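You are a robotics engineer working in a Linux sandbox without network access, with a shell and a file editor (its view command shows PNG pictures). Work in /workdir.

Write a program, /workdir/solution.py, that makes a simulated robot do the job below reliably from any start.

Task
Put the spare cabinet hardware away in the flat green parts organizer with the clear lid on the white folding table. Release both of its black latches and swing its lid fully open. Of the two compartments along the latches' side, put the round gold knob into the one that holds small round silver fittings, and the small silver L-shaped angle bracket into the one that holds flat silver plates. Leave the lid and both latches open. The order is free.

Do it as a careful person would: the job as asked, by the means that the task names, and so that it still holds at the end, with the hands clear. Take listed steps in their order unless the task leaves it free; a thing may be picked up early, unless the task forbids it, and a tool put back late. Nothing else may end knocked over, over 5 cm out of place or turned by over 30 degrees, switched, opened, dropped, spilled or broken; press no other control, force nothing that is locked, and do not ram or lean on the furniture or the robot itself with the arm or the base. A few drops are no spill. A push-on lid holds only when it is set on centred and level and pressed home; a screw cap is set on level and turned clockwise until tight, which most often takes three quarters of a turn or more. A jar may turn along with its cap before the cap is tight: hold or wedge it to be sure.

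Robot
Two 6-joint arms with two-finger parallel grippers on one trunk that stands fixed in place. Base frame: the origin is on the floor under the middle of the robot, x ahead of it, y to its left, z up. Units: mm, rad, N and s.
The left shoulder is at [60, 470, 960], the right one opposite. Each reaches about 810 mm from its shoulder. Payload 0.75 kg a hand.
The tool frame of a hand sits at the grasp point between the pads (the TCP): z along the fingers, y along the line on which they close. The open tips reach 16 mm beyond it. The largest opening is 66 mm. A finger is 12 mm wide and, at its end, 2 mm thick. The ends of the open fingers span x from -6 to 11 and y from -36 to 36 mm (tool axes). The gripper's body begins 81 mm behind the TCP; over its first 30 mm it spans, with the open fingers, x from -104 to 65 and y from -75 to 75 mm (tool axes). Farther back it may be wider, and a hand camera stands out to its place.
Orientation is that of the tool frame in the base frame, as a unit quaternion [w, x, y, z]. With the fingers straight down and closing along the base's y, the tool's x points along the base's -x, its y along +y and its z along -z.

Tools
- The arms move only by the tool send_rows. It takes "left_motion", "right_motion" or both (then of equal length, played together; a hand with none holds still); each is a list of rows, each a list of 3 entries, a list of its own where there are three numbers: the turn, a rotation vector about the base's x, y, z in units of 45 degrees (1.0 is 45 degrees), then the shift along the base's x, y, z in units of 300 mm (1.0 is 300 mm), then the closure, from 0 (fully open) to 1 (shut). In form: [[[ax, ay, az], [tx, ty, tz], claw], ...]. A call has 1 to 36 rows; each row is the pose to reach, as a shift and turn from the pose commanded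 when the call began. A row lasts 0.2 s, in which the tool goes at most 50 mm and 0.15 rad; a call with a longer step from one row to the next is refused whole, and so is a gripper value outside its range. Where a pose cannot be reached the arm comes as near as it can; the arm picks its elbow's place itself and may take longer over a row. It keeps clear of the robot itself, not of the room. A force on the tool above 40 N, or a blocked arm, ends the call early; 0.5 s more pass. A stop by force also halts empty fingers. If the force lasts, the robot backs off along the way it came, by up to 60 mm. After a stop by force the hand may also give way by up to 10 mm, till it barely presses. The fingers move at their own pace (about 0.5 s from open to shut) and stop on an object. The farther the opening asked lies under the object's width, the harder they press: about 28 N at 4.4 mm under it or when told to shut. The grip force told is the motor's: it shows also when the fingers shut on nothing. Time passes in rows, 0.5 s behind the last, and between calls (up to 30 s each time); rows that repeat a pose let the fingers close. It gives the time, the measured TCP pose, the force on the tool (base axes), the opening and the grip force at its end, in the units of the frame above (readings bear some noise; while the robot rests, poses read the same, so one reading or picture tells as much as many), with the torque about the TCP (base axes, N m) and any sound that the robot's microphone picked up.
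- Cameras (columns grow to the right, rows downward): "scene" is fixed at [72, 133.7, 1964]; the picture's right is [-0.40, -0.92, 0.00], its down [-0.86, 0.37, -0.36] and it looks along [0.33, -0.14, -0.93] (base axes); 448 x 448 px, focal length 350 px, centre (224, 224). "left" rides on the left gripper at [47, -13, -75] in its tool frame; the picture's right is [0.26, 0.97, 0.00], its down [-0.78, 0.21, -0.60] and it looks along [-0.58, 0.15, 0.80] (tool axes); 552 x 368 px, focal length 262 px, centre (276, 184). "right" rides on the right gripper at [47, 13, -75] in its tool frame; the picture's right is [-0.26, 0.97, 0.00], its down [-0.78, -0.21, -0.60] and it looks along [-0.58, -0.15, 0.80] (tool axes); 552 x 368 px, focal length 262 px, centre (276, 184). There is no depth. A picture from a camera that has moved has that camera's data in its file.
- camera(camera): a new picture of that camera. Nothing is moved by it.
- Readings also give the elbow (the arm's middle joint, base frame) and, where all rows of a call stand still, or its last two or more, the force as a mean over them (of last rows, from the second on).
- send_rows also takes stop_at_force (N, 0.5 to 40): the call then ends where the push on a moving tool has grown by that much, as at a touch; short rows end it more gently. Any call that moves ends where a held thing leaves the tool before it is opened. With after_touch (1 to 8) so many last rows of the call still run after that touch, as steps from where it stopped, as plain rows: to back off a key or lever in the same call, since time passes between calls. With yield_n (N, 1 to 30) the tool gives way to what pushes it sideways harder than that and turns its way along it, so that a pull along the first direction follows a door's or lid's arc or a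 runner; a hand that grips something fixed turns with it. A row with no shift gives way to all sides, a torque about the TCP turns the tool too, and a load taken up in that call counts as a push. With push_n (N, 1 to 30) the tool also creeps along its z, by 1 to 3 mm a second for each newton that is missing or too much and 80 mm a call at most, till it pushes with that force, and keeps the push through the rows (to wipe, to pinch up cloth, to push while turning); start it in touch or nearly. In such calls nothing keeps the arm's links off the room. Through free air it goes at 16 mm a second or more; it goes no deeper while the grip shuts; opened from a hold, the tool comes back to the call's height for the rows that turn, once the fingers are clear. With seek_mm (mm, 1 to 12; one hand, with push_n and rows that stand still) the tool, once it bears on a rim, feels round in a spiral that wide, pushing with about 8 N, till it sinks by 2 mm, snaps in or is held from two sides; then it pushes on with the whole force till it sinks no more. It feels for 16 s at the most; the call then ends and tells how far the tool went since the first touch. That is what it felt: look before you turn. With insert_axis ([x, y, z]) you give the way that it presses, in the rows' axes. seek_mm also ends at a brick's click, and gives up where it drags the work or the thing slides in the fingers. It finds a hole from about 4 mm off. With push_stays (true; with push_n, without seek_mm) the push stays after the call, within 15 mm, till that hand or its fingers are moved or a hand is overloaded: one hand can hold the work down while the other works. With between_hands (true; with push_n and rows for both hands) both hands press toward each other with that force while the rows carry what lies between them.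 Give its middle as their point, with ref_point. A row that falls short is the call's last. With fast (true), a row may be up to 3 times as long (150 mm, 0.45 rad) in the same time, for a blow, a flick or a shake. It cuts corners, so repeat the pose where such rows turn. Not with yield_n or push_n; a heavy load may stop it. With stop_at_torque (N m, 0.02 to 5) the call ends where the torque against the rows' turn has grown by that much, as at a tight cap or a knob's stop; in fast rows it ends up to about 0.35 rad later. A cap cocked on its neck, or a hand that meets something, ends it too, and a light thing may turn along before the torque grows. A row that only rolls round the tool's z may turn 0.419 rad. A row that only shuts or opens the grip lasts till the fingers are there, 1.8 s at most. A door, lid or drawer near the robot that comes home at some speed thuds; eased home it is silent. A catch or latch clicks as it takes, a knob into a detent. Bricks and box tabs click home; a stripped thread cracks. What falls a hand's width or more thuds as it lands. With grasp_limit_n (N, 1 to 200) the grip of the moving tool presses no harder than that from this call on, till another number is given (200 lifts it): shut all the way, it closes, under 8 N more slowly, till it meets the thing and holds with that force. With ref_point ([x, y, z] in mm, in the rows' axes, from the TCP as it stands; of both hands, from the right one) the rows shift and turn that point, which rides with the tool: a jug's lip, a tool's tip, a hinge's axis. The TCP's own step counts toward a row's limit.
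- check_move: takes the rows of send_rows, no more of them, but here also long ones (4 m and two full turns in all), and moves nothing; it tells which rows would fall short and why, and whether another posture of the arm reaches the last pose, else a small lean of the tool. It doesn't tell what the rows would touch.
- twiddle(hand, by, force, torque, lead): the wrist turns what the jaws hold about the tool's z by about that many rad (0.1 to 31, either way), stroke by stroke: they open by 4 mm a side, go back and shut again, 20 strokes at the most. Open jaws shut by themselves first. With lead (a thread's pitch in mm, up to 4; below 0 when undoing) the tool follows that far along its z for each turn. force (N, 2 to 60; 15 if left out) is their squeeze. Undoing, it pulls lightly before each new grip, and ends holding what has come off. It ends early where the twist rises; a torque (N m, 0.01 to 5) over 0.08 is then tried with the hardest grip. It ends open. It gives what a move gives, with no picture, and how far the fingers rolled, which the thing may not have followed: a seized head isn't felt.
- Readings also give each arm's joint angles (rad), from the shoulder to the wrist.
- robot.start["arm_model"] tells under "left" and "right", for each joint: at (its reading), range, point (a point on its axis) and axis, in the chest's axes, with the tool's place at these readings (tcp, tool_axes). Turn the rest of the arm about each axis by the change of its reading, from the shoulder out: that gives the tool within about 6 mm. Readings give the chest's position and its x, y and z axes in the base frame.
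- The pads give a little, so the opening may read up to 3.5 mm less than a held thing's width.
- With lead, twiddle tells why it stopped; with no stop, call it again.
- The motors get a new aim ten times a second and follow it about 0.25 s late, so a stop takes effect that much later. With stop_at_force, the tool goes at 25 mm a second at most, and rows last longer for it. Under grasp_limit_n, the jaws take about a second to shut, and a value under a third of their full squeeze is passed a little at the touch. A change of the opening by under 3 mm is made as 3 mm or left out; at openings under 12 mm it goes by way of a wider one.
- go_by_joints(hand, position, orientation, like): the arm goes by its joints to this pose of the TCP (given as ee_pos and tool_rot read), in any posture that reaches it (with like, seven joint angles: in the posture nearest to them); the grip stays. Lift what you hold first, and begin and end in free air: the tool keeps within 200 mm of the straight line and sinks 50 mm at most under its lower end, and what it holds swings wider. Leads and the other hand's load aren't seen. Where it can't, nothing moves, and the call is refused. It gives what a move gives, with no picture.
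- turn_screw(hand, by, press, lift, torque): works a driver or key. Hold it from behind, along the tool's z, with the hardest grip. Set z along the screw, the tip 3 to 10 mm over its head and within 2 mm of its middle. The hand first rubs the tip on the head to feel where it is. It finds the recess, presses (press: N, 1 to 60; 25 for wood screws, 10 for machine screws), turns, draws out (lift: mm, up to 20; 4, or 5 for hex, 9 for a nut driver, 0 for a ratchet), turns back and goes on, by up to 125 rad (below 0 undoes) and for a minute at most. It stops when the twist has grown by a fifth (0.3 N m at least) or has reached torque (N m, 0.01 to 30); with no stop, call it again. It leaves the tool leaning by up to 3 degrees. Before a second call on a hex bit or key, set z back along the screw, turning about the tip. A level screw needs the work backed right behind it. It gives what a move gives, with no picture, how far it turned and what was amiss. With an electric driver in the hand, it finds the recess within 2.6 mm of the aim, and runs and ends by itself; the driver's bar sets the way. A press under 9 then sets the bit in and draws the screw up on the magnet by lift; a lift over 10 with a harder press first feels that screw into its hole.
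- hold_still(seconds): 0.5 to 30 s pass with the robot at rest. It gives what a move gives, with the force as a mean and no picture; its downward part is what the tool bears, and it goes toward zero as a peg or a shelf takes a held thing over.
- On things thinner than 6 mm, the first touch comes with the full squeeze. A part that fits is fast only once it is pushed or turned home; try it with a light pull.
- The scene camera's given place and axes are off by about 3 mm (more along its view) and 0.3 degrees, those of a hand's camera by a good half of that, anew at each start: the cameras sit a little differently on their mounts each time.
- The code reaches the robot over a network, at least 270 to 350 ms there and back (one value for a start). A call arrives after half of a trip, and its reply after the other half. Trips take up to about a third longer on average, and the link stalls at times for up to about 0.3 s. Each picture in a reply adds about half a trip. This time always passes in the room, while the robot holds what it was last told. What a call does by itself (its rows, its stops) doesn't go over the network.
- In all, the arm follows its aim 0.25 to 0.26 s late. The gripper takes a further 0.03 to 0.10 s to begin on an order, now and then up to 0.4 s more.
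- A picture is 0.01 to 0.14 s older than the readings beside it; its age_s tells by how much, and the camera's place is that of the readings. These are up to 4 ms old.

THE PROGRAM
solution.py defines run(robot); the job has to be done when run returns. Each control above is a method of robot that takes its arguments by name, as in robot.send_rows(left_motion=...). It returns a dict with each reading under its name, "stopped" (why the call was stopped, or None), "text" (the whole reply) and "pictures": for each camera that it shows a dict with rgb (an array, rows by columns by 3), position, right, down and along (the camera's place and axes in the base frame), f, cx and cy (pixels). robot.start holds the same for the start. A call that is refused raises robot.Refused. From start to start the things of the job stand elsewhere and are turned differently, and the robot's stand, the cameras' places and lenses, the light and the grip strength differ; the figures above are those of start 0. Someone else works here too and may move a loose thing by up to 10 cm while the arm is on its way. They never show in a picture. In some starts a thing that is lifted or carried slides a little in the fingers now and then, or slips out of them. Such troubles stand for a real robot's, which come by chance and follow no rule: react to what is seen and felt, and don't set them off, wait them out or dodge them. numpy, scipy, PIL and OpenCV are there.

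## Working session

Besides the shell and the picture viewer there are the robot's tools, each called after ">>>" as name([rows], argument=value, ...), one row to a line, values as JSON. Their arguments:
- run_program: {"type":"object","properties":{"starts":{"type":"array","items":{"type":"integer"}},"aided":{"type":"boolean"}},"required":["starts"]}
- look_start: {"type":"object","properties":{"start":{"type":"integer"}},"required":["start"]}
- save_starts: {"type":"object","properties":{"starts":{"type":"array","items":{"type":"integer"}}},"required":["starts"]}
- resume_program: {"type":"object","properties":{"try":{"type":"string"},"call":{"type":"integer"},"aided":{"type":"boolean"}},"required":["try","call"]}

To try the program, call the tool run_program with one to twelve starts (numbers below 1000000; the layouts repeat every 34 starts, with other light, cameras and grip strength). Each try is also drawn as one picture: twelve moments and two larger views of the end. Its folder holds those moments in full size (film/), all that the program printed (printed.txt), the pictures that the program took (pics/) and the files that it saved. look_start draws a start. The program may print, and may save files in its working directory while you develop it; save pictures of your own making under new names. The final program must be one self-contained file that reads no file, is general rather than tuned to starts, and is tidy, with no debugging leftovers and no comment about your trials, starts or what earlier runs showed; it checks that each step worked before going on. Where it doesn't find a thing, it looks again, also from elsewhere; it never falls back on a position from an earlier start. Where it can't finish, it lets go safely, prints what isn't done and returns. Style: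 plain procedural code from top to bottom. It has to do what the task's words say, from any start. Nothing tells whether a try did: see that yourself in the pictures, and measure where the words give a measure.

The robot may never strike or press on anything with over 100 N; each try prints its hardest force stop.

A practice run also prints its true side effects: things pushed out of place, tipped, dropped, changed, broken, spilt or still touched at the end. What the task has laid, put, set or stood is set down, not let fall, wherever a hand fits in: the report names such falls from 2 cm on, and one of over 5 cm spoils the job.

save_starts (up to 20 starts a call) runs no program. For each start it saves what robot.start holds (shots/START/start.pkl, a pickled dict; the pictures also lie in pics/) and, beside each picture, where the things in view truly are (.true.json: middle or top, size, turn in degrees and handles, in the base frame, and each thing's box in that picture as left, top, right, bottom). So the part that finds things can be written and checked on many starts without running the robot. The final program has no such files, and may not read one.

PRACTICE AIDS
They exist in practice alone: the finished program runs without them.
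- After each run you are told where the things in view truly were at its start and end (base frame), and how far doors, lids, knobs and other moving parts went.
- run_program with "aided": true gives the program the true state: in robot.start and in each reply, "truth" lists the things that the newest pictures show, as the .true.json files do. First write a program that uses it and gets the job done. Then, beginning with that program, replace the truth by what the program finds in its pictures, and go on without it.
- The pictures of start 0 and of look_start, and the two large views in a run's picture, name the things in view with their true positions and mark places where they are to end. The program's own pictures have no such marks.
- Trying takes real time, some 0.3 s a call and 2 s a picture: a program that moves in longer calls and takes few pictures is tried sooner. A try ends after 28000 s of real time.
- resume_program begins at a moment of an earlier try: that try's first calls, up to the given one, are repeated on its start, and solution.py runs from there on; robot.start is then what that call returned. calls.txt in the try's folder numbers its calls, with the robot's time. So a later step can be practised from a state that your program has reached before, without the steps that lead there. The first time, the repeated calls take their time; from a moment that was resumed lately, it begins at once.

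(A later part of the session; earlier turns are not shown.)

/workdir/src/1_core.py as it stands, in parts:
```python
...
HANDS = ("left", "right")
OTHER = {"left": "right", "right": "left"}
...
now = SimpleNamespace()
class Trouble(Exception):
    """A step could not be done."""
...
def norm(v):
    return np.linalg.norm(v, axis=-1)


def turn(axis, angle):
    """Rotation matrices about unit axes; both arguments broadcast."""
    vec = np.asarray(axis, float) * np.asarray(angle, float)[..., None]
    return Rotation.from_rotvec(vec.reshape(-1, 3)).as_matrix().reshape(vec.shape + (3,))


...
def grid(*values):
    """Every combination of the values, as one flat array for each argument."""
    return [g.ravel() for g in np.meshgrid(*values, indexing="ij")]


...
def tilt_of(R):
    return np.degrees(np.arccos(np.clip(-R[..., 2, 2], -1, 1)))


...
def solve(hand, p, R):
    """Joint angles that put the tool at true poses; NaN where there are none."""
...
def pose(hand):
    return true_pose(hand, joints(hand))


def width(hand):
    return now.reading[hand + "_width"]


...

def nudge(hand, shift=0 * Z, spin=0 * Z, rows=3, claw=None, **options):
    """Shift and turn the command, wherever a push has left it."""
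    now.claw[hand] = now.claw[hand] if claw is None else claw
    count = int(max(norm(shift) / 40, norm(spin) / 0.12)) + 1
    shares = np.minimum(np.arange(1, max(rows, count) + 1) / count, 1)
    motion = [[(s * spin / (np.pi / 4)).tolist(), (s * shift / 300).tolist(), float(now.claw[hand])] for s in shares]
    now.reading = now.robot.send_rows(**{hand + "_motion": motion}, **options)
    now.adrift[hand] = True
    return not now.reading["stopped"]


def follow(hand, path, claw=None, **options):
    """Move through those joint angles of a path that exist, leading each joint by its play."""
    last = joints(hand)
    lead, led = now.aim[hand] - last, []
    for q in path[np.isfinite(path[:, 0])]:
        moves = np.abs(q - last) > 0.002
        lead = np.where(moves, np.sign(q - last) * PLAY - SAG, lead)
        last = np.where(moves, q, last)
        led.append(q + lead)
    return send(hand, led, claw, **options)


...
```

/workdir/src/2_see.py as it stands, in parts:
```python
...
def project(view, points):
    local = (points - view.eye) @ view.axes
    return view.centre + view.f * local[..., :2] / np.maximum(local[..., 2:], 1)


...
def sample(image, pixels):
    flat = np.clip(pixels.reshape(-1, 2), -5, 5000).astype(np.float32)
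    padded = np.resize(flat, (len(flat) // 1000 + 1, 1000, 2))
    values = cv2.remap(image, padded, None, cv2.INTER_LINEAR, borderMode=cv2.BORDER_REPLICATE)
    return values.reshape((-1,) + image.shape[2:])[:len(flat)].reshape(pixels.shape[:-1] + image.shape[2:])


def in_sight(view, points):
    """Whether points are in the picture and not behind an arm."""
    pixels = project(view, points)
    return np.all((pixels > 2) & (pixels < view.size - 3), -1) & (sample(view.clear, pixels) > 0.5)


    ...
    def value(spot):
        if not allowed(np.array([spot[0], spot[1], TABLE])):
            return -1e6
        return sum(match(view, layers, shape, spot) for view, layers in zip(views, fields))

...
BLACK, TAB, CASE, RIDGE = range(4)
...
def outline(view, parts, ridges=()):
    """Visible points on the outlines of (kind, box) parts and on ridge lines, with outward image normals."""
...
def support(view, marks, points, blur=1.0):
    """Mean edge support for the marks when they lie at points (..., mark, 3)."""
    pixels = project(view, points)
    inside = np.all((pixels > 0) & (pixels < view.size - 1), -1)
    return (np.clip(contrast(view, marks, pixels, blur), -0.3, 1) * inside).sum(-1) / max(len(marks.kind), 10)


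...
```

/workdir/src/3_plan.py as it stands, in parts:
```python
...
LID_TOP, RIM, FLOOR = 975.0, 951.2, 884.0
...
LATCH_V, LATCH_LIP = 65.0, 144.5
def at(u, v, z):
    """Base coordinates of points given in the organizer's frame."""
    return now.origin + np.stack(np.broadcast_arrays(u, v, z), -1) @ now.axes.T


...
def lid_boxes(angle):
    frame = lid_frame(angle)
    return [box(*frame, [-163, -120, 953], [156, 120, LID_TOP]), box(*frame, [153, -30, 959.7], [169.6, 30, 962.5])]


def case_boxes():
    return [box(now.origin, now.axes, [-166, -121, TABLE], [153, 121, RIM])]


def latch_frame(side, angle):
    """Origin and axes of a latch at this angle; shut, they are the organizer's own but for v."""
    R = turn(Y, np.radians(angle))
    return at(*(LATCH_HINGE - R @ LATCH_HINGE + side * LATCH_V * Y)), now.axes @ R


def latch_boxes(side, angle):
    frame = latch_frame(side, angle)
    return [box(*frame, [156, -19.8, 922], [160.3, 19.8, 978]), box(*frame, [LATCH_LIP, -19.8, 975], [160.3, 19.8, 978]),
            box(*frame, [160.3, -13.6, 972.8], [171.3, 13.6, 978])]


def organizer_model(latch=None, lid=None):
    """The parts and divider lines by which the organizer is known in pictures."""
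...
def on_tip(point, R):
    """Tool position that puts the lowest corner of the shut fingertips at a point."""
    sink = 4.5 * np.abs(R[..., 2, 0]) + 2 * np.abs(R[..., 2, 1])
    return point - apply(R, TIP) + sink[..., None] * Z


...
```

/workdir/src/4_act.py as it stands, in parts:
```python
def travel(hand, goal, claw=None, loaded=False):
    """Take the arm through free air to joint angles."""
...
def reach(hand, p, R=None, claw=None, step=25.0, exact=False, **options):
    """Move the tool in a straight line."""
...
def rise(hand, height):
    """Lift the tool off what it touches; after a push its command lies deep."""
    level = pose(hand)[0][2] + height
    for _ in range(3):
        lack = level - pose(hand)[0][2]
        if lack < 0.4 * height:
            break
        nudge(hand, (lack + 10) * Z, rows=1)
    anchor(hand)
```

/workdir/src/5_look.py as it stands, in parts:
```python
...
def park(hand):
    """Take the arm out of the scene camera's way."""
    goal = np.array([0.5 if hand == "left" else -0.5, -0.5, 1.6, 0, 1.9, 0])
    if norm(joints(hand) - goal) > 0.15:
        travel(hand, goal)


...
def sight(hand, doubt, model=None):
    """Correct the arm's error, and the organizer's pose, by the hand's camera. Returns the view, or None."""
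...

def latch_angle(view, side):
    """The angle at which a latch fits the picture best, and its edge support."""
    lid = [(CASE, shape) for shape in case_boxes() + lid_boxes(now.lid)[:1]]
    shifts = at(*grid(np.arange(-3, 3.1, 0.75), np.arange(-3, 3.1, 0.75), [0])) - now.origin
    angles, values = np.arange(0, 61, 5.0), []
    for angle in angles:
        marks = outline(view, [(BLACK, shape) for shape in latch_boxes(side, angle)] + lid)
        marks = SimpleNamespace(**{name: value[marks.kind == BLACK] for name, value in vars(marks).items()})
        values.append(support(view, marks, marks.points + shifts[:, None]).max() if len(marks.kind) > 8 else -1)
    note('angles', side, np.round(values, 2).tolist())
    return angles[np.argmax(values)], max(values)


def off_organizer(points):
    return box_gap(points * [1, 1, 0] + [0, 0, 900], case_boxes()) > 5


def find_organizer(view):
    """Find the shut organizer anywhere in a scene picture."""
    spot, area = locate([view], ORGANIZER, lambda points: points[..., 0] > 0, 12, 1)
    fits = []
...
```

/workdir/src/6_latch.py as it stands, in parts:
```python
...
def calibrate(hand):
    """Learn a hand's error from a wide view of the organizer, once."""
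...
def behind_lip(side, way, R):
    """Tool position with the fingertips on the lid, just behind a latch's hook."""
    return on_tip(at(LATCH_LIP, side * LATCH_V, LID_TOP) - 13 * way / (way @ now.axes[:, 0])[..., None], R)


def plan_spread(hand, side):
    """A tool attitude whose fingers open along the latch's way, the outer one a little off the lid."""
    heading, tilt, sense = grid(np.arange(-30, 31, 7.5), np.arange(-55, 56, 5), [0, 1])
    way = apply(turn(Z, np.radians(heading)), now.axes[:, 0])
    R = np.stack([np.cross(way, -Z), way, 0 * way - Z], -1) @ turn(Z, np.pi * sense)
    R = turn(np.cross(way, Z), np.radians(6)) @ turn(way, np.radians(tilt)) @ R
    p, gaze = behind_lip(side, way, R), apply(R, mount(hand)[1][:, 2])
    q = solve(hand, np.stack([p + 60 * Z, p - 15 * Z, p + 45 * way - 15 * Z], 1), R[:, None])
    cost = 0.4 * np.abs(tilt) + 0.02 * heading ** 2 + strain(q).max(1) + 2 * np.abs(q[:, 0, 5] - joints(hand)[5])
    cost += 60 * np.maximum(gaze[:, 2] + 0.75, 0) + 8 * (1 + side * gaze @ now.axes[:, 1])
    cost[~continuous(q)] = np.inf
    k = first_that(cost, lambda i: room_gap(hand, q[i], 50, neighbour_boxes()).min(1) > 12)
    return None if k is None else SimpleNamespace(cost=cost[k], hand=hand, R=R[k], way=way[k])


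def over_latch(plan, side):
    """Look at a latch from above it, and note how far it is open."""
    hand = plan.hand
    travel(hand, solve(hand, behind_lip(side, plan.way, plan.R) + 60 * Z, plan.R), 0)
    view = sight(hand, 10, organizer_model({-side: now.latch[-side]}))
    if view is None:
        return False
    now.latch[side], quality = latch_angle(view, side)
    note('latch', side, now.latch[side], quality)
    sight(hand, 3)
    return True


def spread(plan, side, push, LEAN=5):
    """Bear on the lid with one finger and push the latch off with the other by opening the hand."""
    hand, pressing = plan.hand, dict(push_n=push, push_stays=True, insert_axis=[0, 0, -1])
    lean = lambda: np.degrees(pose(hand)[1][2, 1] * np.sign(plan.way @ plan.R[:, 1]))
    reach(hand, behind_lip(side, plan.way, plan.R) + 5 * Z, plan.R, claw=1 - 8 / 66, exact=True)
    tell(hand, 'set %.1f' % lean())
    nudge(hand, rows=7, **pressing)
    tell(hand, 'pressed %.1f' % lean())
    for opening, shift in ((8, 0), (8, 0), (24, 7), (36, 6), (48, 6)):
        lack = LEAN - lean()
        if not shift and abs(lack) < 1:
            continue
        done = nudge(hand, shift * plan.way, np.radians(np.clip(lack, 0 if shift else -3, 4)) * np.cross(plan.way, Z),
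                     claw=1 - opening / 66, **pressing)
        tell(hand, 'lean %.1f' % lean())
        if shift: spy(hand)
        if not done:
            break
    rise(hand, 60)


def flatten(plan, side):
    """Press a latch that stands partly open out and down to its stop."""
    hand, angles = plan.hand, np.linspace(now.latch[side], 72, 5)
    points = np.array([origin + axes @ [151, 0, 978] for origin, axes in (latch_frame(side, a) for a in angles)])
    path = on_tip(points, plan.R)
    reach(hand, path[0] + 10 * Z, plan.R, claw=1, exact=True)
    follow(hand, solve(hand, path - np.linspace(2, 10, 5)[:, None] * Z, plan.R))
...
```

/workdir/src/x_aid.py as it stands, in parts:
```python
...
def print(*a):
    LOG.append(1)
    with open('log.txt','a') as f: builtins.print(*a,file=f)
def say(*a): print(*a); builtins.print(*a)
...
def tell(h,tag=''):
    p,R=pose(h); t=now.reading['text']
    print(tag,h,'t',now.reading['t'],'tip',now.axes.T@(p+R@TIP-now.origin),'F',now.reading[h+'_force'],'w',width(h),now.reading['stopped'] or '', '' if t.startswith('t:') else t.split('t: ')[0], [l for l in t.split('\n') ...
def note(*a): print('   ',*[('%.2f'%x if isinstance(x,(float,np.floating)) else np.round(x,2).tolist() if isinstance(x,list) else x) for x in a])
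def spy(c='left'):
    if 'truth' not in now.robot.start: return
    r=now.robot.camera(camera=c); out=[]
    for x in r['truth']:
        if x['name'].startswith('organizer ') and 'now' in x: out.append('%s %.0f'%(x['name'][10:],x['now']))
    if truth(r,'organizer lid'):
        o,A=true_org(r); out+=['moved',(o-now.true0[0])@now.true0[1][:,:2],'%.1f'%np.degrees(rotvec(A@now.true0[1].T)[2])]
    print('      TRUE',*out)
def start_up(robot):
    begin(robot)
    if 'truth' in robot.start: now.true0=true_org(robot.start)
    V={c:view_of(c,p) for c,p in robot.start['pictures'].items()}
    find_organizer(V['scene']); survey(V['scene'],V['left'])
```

```bash
cd /workdir; python - <<'E'
s=open('src/1_core.py').read()
a=s.index('def nudge'); b=s.index('def follow')
s=s[:a]+'''def nudge(hand, shift=0 * Z, spin=0 * Z, rows=1, claw=None, **options):
    """Shift and turn the command, wherever a push has left it, and move the fingers along with it."""
    count = max(rows, int(max(norm(shift) / 40, norm(spin) / 0.12)) + 1)
    claws = np.linspace(now.claw[hand], now.claw[hand] if claw is None else claw, count + 1)
    motion = [[(k / count * spin / (np.pi / 4)).tolist(), (k / count * shift / 300).tolist(), float(claws[k])]
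              for k in range(1, count + 1)]
    now.reading = now.robot.send_rows(**{hand + "_motion": motion}, **options)
    now.claw[hand], now.adrift[hand] = claws[-1], True
    return not now.reading["stopped"]


def pressing(force):
    """Options that keep the tool pushing down."""
    return dict(push_n=force, push_stays=True, insert_axis=[0, 0, -1])


'''+s[b:]
open('src/1_core.py','w').write(s)
s=open('src/4_act.py').read()
s=s.replace("nudge(hand, (lack + 10) * Z, rows=1)","nudge(hand, (lack + 10) * Z)")
open('src/4_act.py','w').write(s)
s=open('src/5_look.py').read()
a=s.index('def latch_angle'); b=s.index('def off_organizer')
s=s[:a]+'''def latch_angle(view, side):
    """How far a latch is open, by whether its hook still covers the lid and by its edges."""
    hook = at(*grid(np.arange(147, 154.0), side * LATCH_V + np.arange(-15, 16.0), [LID_TOP + 2]))
    hook = hook[in_sight(view, hook)]
    lid = np.median(sample(view.light, project(view, hook - 16 * now.axes[:, 0]))) if len(hook) > 30 else None
    if lid is None:
        return None
    covered = np.mean(sample(view.light, project(view, hook)) < lid - 0.35)
    case = [(CASE, shape) for shape in case_boxes() + lid_boxes(now.lid)[:1]]
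    shifts = at(*grid(np.arange(-2, 2.1, 0.8), np.arange(-3, 3.1, 0.75), [0])) - now.origin
    angles, values = np.arange(0, 11, 2.5) if covered > 0.25 else np.arange(60, 10, -5.0), []
    for angle in angles:
        marks = outline(view, [(BLACK, shape) for shape in latch_boxes(side, angle)] + case)
        marks = SimpleNamespace(**{name: value[marks.kind == BLACK] for name, value in vars(marks).items()})
        values.append(support(view, marks, marks.points + shifts[:, None]).max() if len(marks.kind) > 8 else -1)
    note('angles', side, covered, np.round(values, 2).tolist())
    return angles[np.argmax(values)]


'''+s[b:]
open('src/5_look.py','w').write(s)

s=open('src/6_latch.py').read()
s=s.replace("- 13 * way","- 15 * way").replace("np.radians(6)) @ turn(way","np.radians(7)) @ turn(way")
a=s.index('def over_latch')
s=s[:a]+'''def over_latch(plan, side):
    """Look at a latch from above it, and note how far it is open."""
    hand = plan.hand
    travel(hand, solve(hand, behind_lip(side, plan.way, plan.R) + 60 * Z, plan.R), 0)
    view = sight(hand, 10, organizer_model({-side: now.latch[-side]}))
    angle = None if view is None else latch_angle(view, side)
    if angle is None:
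        return False
    now.latch[side] = angle
    note('latch', side, now.latch[side])
    sight(hand, 3)
    return True


def lean_of(plan):
    return np.degrees(pose(plan.hand)[1][2, 1] * np.sign(plan.way @ plan.R[:, 1]))


def spread(plan, side, lean):
    """Bear on the lid with one finger and push the latch off with the other by opening the hand."""
    hand, axis = plan.hand, np.cross(plan.way, Z)
    reach(hand, behind_lip(side, plan.way, plan.R) + 5 * Z, plan.R, claw=1 - 13 / 66, exact=True)
    tell(hand, 'set %.1f' % lean_of(plan))
    done = nudge(hand, rows=7, **pressing(16))
    tell(hand, 'pressed %.1f' % lean_of(plan))
    for _ in range(3):
        if done and abs(lean - lean_of(plan)) > 0.6:
            done = nudge(hand, spin=np.radians(np.clip(2 * (lean - lean_of(plan)), -4, 5)) * axis, rows=3, **pressing(16))
            tell(hand, 'lean %.1f' % lean_of(plan))
    spy(hand)
    for opening in (26, 37, 48):
        if done:
            spin = np.radians(np.clip(lean - 0.06 * (opening - 26) - lean_of(plan), -2, 2)) * axis
            done = nudge(hand, 7 * plan.way, spin, 3, 1 - opening / 66, **pressing(16))
            tell(hand, 'open %.1f' % lean_of(plan))
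            spy(hand)
    if not done or width(hand) < 44:
        for _ in range(4):
            nudge(hand, np.cross(0.12 * axis, 15 * (plan.way + Z)), 0.12 * axis, 3, **pressing(14))
            tell(hand, 'lever %.1f' % lean_of(plan))
    rise(hand, 60)


def flatten(plan, side):
    """Press a latch that stands partly open out and down to its stop."""
    hand, angles = plan.hand, np.linspace(min(now.latch[side], 30), 72, 5)
    points = np.array([origin + axes @ [152, 0, 978] for origin, axes in (latch_frame(side, a) for a in angles)])
    path = on_tip(points, plan.R)
    reach(hand, path[0] + 10 * Z, plan.R, claw=1, exact=True)
    follow(hand, solve(hand, path - np.linspace(4, 10, 5)[:, None] * Z, plan.R))
    tell(hand, 'flat')
    spy(hand)
    rise(hand, 50)
'''
open('src/6_latch.py','w').write(s)
E
cat > dev/e17.py <<'E'

def run(robot):
    start_up(robot)
    try:
      for side in (1,-1):
        ps=[p for p in (plan_spread(h,side) for h in HANDS) if p]
        if not ps: print('no plan'); continue
        plan=min(ps,key=lambda p:p.cost); h=plan.hand
        print('side',side,h,'cost %.0f tilt %.0f heading %.0f'%(plan.cost,tilt_of(plan.R),np.degrees(np.arcsin(plan.way@now.axes[:,1]))))
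        park(OTHER[h]); calibrate(h); plan=plan_spread(h,side)
        if not over_latch(plan,side): raise Trouble('blind')
        for lean in (6.5,5):
            spread(plan,side,lean)
            if not over_latch(plan,side): raise Trouble('blind')
            if now.latch[side]>10:
                flatten(plan,side); over_latch(plan,side); break
    except Trouble as e: say(e)
E
./mk e17; cat > dev/lg.sh <<'E'
#!/bin/bash
# lg.sh run [grep -v pattern]
for d in /workdir/runs/$1_start*; do echo "== ${d##*start}"; grep -Ev "${2:-zzz}" $d/log.txt | sed -E 's/ (left|right) t [0-9.]+//; s/left latch/L/; s/right latch/R/; s/ +/ /g; s/\(the readings.*//' | cut -c1-${3:-150} | awk '/^ TRUE/{printf " |%s", substr($0,6); next}{printf "\n%s",$0}'; echo; done
E
chmod +x dev/lg.sh
```

```text
(no output)
```

>>> run_program(starts=[1,2,9,13,19,25], aided=true)

```text
start 1: the program ran to its end; ended at 93 s after 71 calls; force stops 0; side effects: none; picture: runs/020_start1/film.png
truly, at the start (base frame, mm): organizer left latch middle [467.0, 89.0, 957.0], turned to 0.0 degrees (shut 0.0, open 60.0); organizer right latch middle [337.0, 79.0, 957.0], turned to 0.0 degrees (shut 0.0, open 60.0); organizer lid middle [414.0, -73.0, 970.0], turned to -0.0 degrees (shut 0.0, open 105.0); brass cabinet knob middle [405.0, 222.0, 893.0], turned 88.0 degrees; organizer's front right compartment top [351.0, -3.0, 884.0], turned -174.0 degrees; angle bracket middle [339.0, 206.0, 900.0], turned -102.0 degrees; green parts cup middle [370.0, 460.0, 935.0], turned -90.0 degrees; impact driver middle [430.0, -300.0, 1018.0], turned 10.0 degrees; cam fitting middle [355.0, 475.0, 890.0], turned -95.0 degrees; cam fitting middle [354.0, 446.0, 890.0], turned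 -88.0 degrees; twist drill bit middle [350.0, -470.0, 884.0], turned -90.0 degrees; cam fitting middle [385.0, 475.0, 890.0], turned -93.0 degrees; cam fitting middle [386.0, 444.0, 890.0], turned -93.0 degrees; impact driver chuck middle [509.0, -286.0, 1071.0], turned to 0.0 degrees (shut 0.0, open 360.0); carpenter pencil middle [367.0, 380.0, 883.0], turned 0.0 degrees; lid middle [600.0, -490.0, 1120.0], turned -90.0 degrees
truly, at the end (base frame, mm): organizer left latch middle [469.0, 102.0, 953.0], turned to 30.4 degrees (shut 0.0, open 60.0); organizer right latch middle [338.0, 103.0, 941.0], turned to 60.0 degrees (shut 0.0, open 60.0); organizer lid middle [418.0, -77.0, 970.0], turned to -0.0 degrees (shut 0.0, open 105.0); brass cabinet knob middle [405.0, 222.0, 893.0], turned 88.0 degrees; organizer's front right compartment top [355.0, -7.0, 884.0], turned -173.0 degrees; angle bracket middle [339.0, 206.0, 900.0], turned -102.0 degrees; organizer's front left compartment top [469.0, 2.0, 884.0], turned -173.0 degrees; hinge mounting plate middle [443.0, 31.0, 889.0], turned -173.0 degrees; hinge mounting plate middle [491.0, 36.0, 889.0], turned -176.0 degrees; cam fitting middle [376.0, 25.0, 890.0], turned -171.0 degrees; hinge mounting plate middle [448.0, -31.0, 889.0], turned -176.0 degrees; hinge mounting plate middle [496.0, -27.0, 889.0], turned -171.0 degrees; cam fitting middle [381.0, -35.0, 890.0], turned 180.0 degrees; parts organizer middle [418.0, -75.0, 916.0], turned -175.0 degrees; cam fitting middle [329.0, 22.0, 890.0], turned -178.0 degrees; cam fitting middle [333.0, -40.0, 890.0], turned -176.0 degrees
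truly, parts that move: organizer left latch turns from 0 (shut) to 60 (open) degrees: 0 at the start, 0 to 30.4 on the way, 30.4 at the end; organizer right latch turns from 0 (shut) to 60 (open) degrees: 0 at the start, 0 to 60 on the way, 60 at the end; organizer lid turns from 0 (shut) to 105 (open) degrees: -0 at the start, -0 to -0 on the way, -0 at the end; impact driver chuck turns from 0 (shut) to 360 (open) degrees: 0 at the start, 0 to 0 on the way, 0 at the end

start 2: the program ran to its end; ended at 105 s after 82 calls; force stops 0; side effects: none; picture: runs/020_start2/film.png
truly, at the start (base frame, mm): organizer left latch middle [550.0, -3.0, 957.0], turned to 0.0 degrees (shut 0.0, open 60.0); organizer right latch middle [421.0, 12.0, 957.0], turned to 0.0 degrees (shut 0.0, open 60.0); organizer lid middle [467.0, -152.0, 970.0], turned to -0.0 degrees (shut 0.0, open 105.0); brass cabinet knob middle [387.0, 104.0, 893.0], turned -83.0 degrees; organizer's front right compartment top [419.0, -72.0, 884.0], turned 175.0 degrees; angle bracket middle [303.0, 110.0, 900.0], turned 112.0 degrees; organizer's front left compartment top [533.0, -85.0, 884.0], turned 175.0 degrees; impact driver middle [380.0, -400.0, 1018.0], turned 10.0 degrees; impact driver chuck middle [459.0, -386.0, 1071.0], turned to 0.0 degrees (shut 0.0, open 360.0); green parts cup middle [320.0, 360.0, 935.0], turned -90.0 degrees; impact driver battery middle [385.0, -399.0, 908.0], turned 10.0 degrees; lid middle [550.0, -590.0, 1120.0], turned -90.0 degrees; plinth clip pack middle [400.0, 490.0, 896.0], turned 0.0 degrees; cam fitting middle [305.0, 375.0, 890.0], turned -95.0 degrees; cam fitting middle [335.0, 375.0, 890.0], turned -93.0 degrees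; twist drill bit middle [300.0, -570.0, 884.0], turned -90.0 degrees
truly, at the end (base frame, mm): organizer left latch middle [571.0, 17.0, 957.0], turned to 0.0 degrees (shut 0.0, open 60.0); organizer right latch middle [448.0, 62.0, 951.0], turned to 36.3 degrees (shut 0.0, open 60.0); organizer lid middle [476.0, -125.0, 970.0], turned to -0.0 degrees (shut 0.0, open 105.0); brass cabinet knob middle [387.0, 104.0, 893.0], turned -83.0 degrees; organizer's front right compartment top [435.0, -40.0, 884.0], turned 170.0 degrees; angle bracket middle [303.0, 110.0, 900.0], turned 112.0 degrees; organizer's front left compartment top [546.0, -63.0, 884.0], turned 170.0 degrees; hinge mounting plate middle [530.0, -29.0, 889.0], turned 170.0 degrees; hinge mounting plate middle [578.0, -38.0, 889.0], turned 168.0 degrees; hinge mounting plate middle [565.0, -100.0, 889.0], turned 173.0 degrees; hinge mounting plate middle [517.0, -90.0, 889.0], turned 167.0 degrees; cam fitting middle [463.0, -16.0, 890.0], turned 173.0 degrees; cam fitting middle [452.0, -75.0, 890.0], turned 164.0 degrees; parts organizer middle [476.0, -122.0, 916.0], turned 168.0 degrees; cam fitting middle [417.0, -5.0, 890.0], turned 166.0 degrees; folding table middle [544.0, -50.0, 440.0], turned -91.0 degrees
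truly, parts that move: organizer left latch turns from 0 (shut) to 60 (open) degrees: 0 at the start, 0 to 0 on the way, 0 at the end; organizer right latch turns from 0 (shut) to 60 (open) degrees: 0 at the start, 0 to 36.3 on the way, 36.3 at the end; organizer lid turns from 0 (shut) to 105 (open) degrees: -0 at the start, -0 to -0 on the way, -0 at the end; impact driver chuck turns from 0 (shut) to 360 (open) degrees: 0 at the start, 0 to 0 on the way, 0 at the end; impact driver battery release catch turns from 0 (shut) to 14 (open) degrees: -0 at the start, -0 to -0 on the way, -0 at the end

start 9: the program ran to its end; ended at 96 s after 80 calls; force stops 0; side effects: none; picture: runs/020_start9/film.png
truly, at the start (base frame, mm): organizer left latch middle [543.0, 87.0, 957.0], turned to 0.0 degrees (shut 0.0, open 60.0); organizer right latch middle [415.0, 70.0, 957.0], turned to 0.0 degrees (shut 0.0, open 60.0); organizer lid middle [500.0, -78.0, 970.0], turned to -0.0 degrees (shut 0.0, open 105.0); brass cabinet knob middle [473.0, 177.0, 893.0], turned -84.0 degrees; angle bracket middle [405.0, 159.0, 900.0], turned 152.0 degrees; organizer's front left compartment top [546.0, 3.0, 884.0], turned -171.0 degrees; impact driver middle [480.0, -350.0, 1018.0], turned 10.0 degrees; green parts cup middle [420.0, 410.0, 935.0], turned -90.0 degrees; twist drill bit middle [400.0, -520.0, 884.0], turned -90.0 degrees; cam fitting middle [404.0, 396.0, 890.0], turned -88.0 degrees; cam fitting middle [435.0, 425.0, 890.0], turned -93.0 degrees; impact driver chuck middle [559.0, -336.0, 1071.0], turned to 0.0 degrees (shut 0.0, open 360.0); cam fitting middle [436.0, 394.0, 890.0], turned -93.0 degrees; carpenter pencil middle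 [417.0, 330.0, 883.0], turned 0.0 degrees; impact driver battery middle [485.0, -349.0, 908.0], turned 10.0 degrees; plinth clip pack middle [500.0, 540.0, 896.0], turned 0.0 degrees
truly, at the end (base frame, mm): organizer left latch middle [547.0, 107.0, 957.0], turned to 0.0 degrees (shut 0.0, open 60.0); organizer right latch middle [418.0, 131.0, 952.0], turned to 31.9 degrees (shut 0.0, open 60.0); organizer lid middle [474.0, -47.0, 970.0], turned to -0.0 degrees (shut 0.0, open 105.0); brass cabinet knob middle [473.0, 177.0, 893.0], turned -84.0 degrees; organizer's front right compartment top [421.0, 30.0, 884.0], turned 179.0 degrees; angle bracket middle [405.0, 159.0, 900.0], turned 152.0 degrees; organizer's front left compartment top [535.0, 24.0, 884.0], turned 179.0 degrees; hinge mounting plate middle [513.0, 55.0, 889.0], turned 179.0 degrees; hinge mounting plate middle [562.0, 54.0, 889.0], turned 177.0 degrees; hinge mounting plate middle [509.0, -7.0, 889.0], turned 176.0 degrees; cam fitting middle [445.0, 58.0, 890.0], turned -178.0 degrees; hinge mounting plate middle [558.0, -9.0, 889.0], turned -178.0 degrees; cam fitting middle [443.0, -3.0, 890.0], turned 172.0 degrees; parts organizer middle [474.0, -45.0, 916.0], turned 177.0 degrees; door damper middle [534.0, -99.0, 891.0], turned -179.0 degrees; hinge leaflet middle [620.0, 205.0, 880.0], its own corners [[534.0, 240.0, 880.0], [561.0, 134.0, 880.0], [706.0, 170.0, 880.0], [679.0, 276.0, 881.0]], 100% lying open
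truly, parts that move: organizer left latch turns from 0 (shut) to 60 (open) degrees: 0 at the start, 0 to 0 on the way, 0 at the end; organizer right latch turns from 0 (shut) to 60 (open) degrees: 0 at the start, 0 to 31.9 on the way, 31.9 at the end; organizer lid turns from 0 (shut) to 105 (open) degrees: -0 at the start, -0 to -0 on the way, -0 at the end; impact driver chuck turns from 0 (shut) to 360 (open) degrees: 0 at the start, 0 to 0 on the way, 0 at the end

start 13: the program ran to its end; ended at 91 s after 71 calls; force stops 1, the hardest at 42 N; side effects: organizer was pushed out of place; picture: runs/020_start13/film.png
truly, at the start (base frame, mm): organizer left latch middle [454.0, -182.0, 957.0], turned to 0.0 degrees (shut 0.0, open 60.0); organizer right latch middle [584.0, -189.0, 957.0], turned to 0.0 degrees (shut 0.0, open 60.0); organizer lid middle [528.0, -28.0, 970.0], turned to -0.0 degrees (shut 0.0, open 105.0); brass cabinet knob middle [443.0, 190.0, 893.0], turned 149.0 degrees; angle bracket middle [376.0, 189.0, 900.0], turned -51.0 degrees; organizer's front left compartment top [467.0, -99.0, 884.0], turned -1.0 degrees; green parts cup middle [370.0, 460.0, 935.0], turned -90.0 degrees; impact driver middle [430.0, -300.0, 1018.0], turned 10.0 degrees; cam fitting middle [355.0, 475.0, 890.0], turned -95.0 degrees; cam fitting middle [354.0, 446.0, 890.0], turned -88.0 degrees; twist drill bit middle [350.0, -470.0, 884.0], turned -90.0 degrees; cam fitting middle [385.0, 475.0, 890.0], turned -93.0 degrees; cam fitting middle [386.0, 444.0, 890.0], turned -93.0 degrees; impact driver chuck middle [509.0, -286.0, 1071.0], turned to 0.0 degrees (shut 0.0, open 360.0); carpenter pencil middle [367.0, 380.0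, 883.0], turned 0.0 degrees; lid middle [600.0, -490.0, 1120.0], turned -90.0 degrees
truly, at the end (base frame, mm): organizer left latch middle [461.0, -242.0, 957.0], turned to 0.0 degrees (shut 0.0, open 60.0); organizer right latch middle [590.0, -224.0, 957.0], turned to 0.0 degrees (shut 0.0, open 60.0); organizer lid middle [504.0, -77.0, 970.0], turned to -0.0 degrees (shut 0.0, open 105.0); brass cabinet knob middle [443.0, 190.0, 893.0], turned 149.0 degrees; angle bracket middle [376.0, 189.0, 900.0], turned -51.0 degrees; organizer's front left compartment top [458.0, -158.0, 884.0], turned 10.0 degrees; impact driver trigger middle [464.0, -295.0, 1025.0], slid to -0.0 (shut 0.0, open 8.0); impact driver chuck middle [509.0, -288.0, 1071.0], turned to -0.0 degrees (shut 0.0, open 360.0); impact driver direction switch middle [442.0, -303.0, 1039.0], slid to 0.0 (shut 0.0, open 7.0); impact driver middle [430.0, -301.0, 1018.0], turned 9.0 degrees; hinge mounting plate middle [434.0, -190.0, 889.0], turned 7.0 degrees; hinge mounting plate middle [482.0, -184.0, 889.0], turned 8.0 degrees; hinge mounting plate middle [427.0, -126.0, 889.0], turned 12.0 degrees; hinge mounting plate middle [475.0, -121.0, 889.0], turned 6.0 degrees; impact driver battery release catch middle [495.0, -290.0, 908.0], turned to -0.0 degrees (shut 0.0, open 14.0); impact driver battery middle [435.0, -300.0, 908.0], turned 9.0 degrees
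truly, parts that move: organizer left latch turns from 0 (shut) to 60 (open) degrees: 0 at the start, 0 to 0.2 on the way, 0 at the end; organizer right latch turns from 0 (shut) to 60 (open) degrees: 0 at the start, 0 to 0 on the way, 0 at the end; organizer lid turns from 0 (shut) to 105 (open) degrees: -0 at the start, -0 to -0 on the way, -0 at the end; impact driver chuck turns from 0 (shut) to 360 (open) degrees: 0 at the start, 0 to 0 on the way, -0 at the end; impact driver battery release catch turns from 0 (shut) to 14 (open) degrees: -0 at the start, -0 to -0 on the way, -0 at the end; impact driver direction switch slides from 0 (shut) to 7 (open) mm: 0 at the start, 0 to 0 on the way, 0 at the end; impact driver trigger slides from 0 (shut) to 8 (open) mm: -0 at the start, -0 to -0 on the way, -0 at the end

start 19: the program ran to its end; ended at 94 s after 77 calls; force stops 0; side effects: none; picture: runs/020_start19/film.png
truly, at the start (base frame, mm): organizer left latch middle [465.0, 127.0, 957.0], turned to 0.0 degrees (shut 0.0, open 60.0); organizer right latch middle [335.0, 127.0, 957.0], turned to 0.0 degrees (shut 0.0, open 60.0); organizer lid middle [400.0, -31.0, 970.0], turned to -0.0 degrees (shut 0.0, open 105.0); brass cabinet knob middle [408.0, 229.0, 893.0], turned -102.0 degrees; organizer's front right compartment top [343.0, 43.0, 884.0], turned -178.0 degrees; angle bracket middle [326.0, 179.0, 900.0], turned 173.0 degrees; organizer's front left compartment top [457.0, 43.0, 884.0], turned -178.0 degrees; green parts cup middle [370.0, 460.0, 935.0], turned -90.0 degrees; impact driver middle [430.0, -300.0, 1018.0], turned 10.0 degrees; cam fitting middle [355.0, 475.0, 890.0], turned -95.0 degrees; cam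 fitting middle [354.0, 446.0, 890.0], turned -88.0 degrees; twist drill bit middle [350.0, -470.0, 884.0], turned -90.0 degrees; cam fitting middle [385.0, 475.0, 890.0], turned -93.0 degrees; cam fitting middle [386.0, 444.0, 890.0], turned -93.0 degrees; impact driver chuck middle [509.0, -286.0, 1071.0], turned to 0.0 degrees (shut 0.0, open 360.0); carpenter pencil middle [367.0, 380.0, 883.0], turned 0.0 degrees
truly, at the end (base frame, mm): organizer left latch middle [467.0, 142.0, 952.0], turned to 32.2 degrees (shut 0.0, open 60.0); organizer right latch middle [337.0, 142.0, 952.0], turned to 32.7 degrees (shut 0.0, open 60.0); organizer lid middle [402.0, -33.0, 970.0], turned to -0.0 degrees (shut 0.0, open 105.0); brass cabinet knob middle [408.0, 229.0, 893.0], turned -102.0 degrees; angle bracket middle [326.0, 179.0, 900.0], turned 172.0 degrees; organizer's front left compartment top [459.0, 41.0, 884.0], turned -178.0 degrees; hinge mounting plate middle [435.0, 73.0, 889.0], turned -178.0 degrees; hinge mounting plate middle [484.0, 74.0, 889.0], turned 180.0 degrees; hinge mounting plate middle [484.0, 11.0, 889.0], turned -175.0 degrees; hinge mounting plate middle [435.0, 10.0, 889.0], turned 179.0 degrees; cam fitting middle [367.0, 72.0, 890.0], turned -175.0 degrees; cam fitting middle [369.0, 11.0, 890.0], turned 175.0 degrees; parts organizer middle [402.0, -31.0, 916.0], turned -180.0 degrees; cam fitting middle [320.0, 72.0, 890.0], turned 178.0 degrees; cam fitting middle [320.0, 10.0, 890.0], turned 179.0 degrees; door damper middle [464.0, -80.0, 891.0], turned -176.0 degrees
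truly, parts that move: organizer left latch turns from 0 (shut) to 60 (open) degrees: 0 at the start, 0 to 32.2 on the way, 32.2 at the end; organizer right latch turns from 0 (shut) to 60 (open) degrees: 0 at the start, 0 to 32.7 on the way, 32.7 at the end; organizer lid turns from 0 (shut) to 105 (open) degrees: -0 at the start, -0 to -0 on the way, -0 at the end; impact driver chuck turns from 0 (shut) to 360 (open) degrees: 0 at the start, 0 to 0 on the way, 0 at the end

start 25: the program ran to its end; ended at 80 s after 64 calls; force stops 0; side effects: none; picture: runs/020_start25/film.png
truly, at the start (base frame, mm): organizer left latch middle [233.0, -51.0, 957.0], turned to 0.0 degrees (shut 0.0, open 60.0); organizer right latch middle [231.0, -181.0, 957.0], turned to 0.0 degrees (shut 0.0, open 60.0); organizer lid middle [390.0, -119.0, 970.0], turned to -0.0 degrees (shut 0.0, open 105.0); brass cabinet knob middle [405.0, 52.0, 893.0], turned -142.0 degrees; angle bracket middle [312.0, 73.0, 900.0], turned 115.0 degrees; impact driver middle [380.0, -450.0, 1018.0], turned 10.0 degrees; impact driver chuck middle [459.0, -436.0, 1071.0], turned to 0.0 degrees (shut 0.0, open 360.0); impact driver battery middle [385.0, -449.0, 908.0], turned 10.0 degrees; plinth clip pack middle [400.0, 440.0, 896.0], turned 0.0 degrees; green parts cup middle [320.0, 310.0, 935.0], turned -90.0 degrees; lid middle [550.0, -640.0, 1120.0], turned -90.0 degrees; cam fitting middle [305.0, 325.0, 890.0], turned -95.0 degrees; cam fitting middle [335.0, 325.0, 890.0], turned -93.0 degrees; twist drill bit middle [300.0, -620.0, 884.0], turned -90.0 degrees; cam fitting middle [304.0, 296.0, 890.0], turned -88.0 degrees; cam fitting middle [336.0,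 294.0, 890.0], turned -93.0 degrees
truly, at the end (base frame, mm): organizer left latch middle [227.0, -49.0, 952.0], turned to 31.7 degrees (shut 0.0, open 60.0); organizer right latch middle [216.0, -179.0, 941.0], turned to 60.0 degrees (shut 0.0, open 60.0); organizer lid middle [402.0, -116.0, 970.0], turned to -0.0 degrees (shut 0.0, open 105.0); brass cabinet knob middle [405.0, 52.0, 893.0], turned -142.0 degrees; organizer's front right compartment top [327.0, -172.0, 884.0], turned -88.0 degrees; angle bracket middle [312.0, 73.0, 900.0], turned 115.0 degrees; hinge mounting plate middle [296.0, -33.0, 889.0], turned -91.0 degrees; hinge mounting plate middle [296.0, -82.0, 889.0], turned -88.0 degrees; hinge mounting plate middle [359.0, -34.0, 889.0], turned -86.0 degrees; hinge mounting plate middle [359.0, -82.0, 889.0], turned -91.0 degrees; cam fitting middle [297.0, -149.0, 890.0], turned -86.0 degrees; parts organizer middle [399.0, -116.0, 916.0], turned -90.0 degrees; cam fitting middle [296.0, -196.0, 890.0], turned -93.0 degrees; door damper middle [449.0, -54.0, 891.0], turned -87.0 degrees; cup hinge middle [350.0, 150.0, 888.0], turned -30.0 degrees; door damper middle [513.0, -55.0, 891.0], turned -88.0 degrees
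truly, parts that move: organizer left latch turns from 0 (shut) to 60 (open) degrees: 0 at the start, 0 to 31.7 on the way, 31.7 at the end; organizer right latch turns from 0 (shut) to 60 (open) degrees: 0 at the start, 0 to 60 on the way, 60 at the end; organizer lid turns from 0 (shut) to 105 (open) degrees: -0 at the start, -0 to -0 on the way, -0 at the end; impact driver chuck turns from 0 (shut) to 360 (open) degrees: 0 at the start, 0 to 0 on the way, 0 at the end
```

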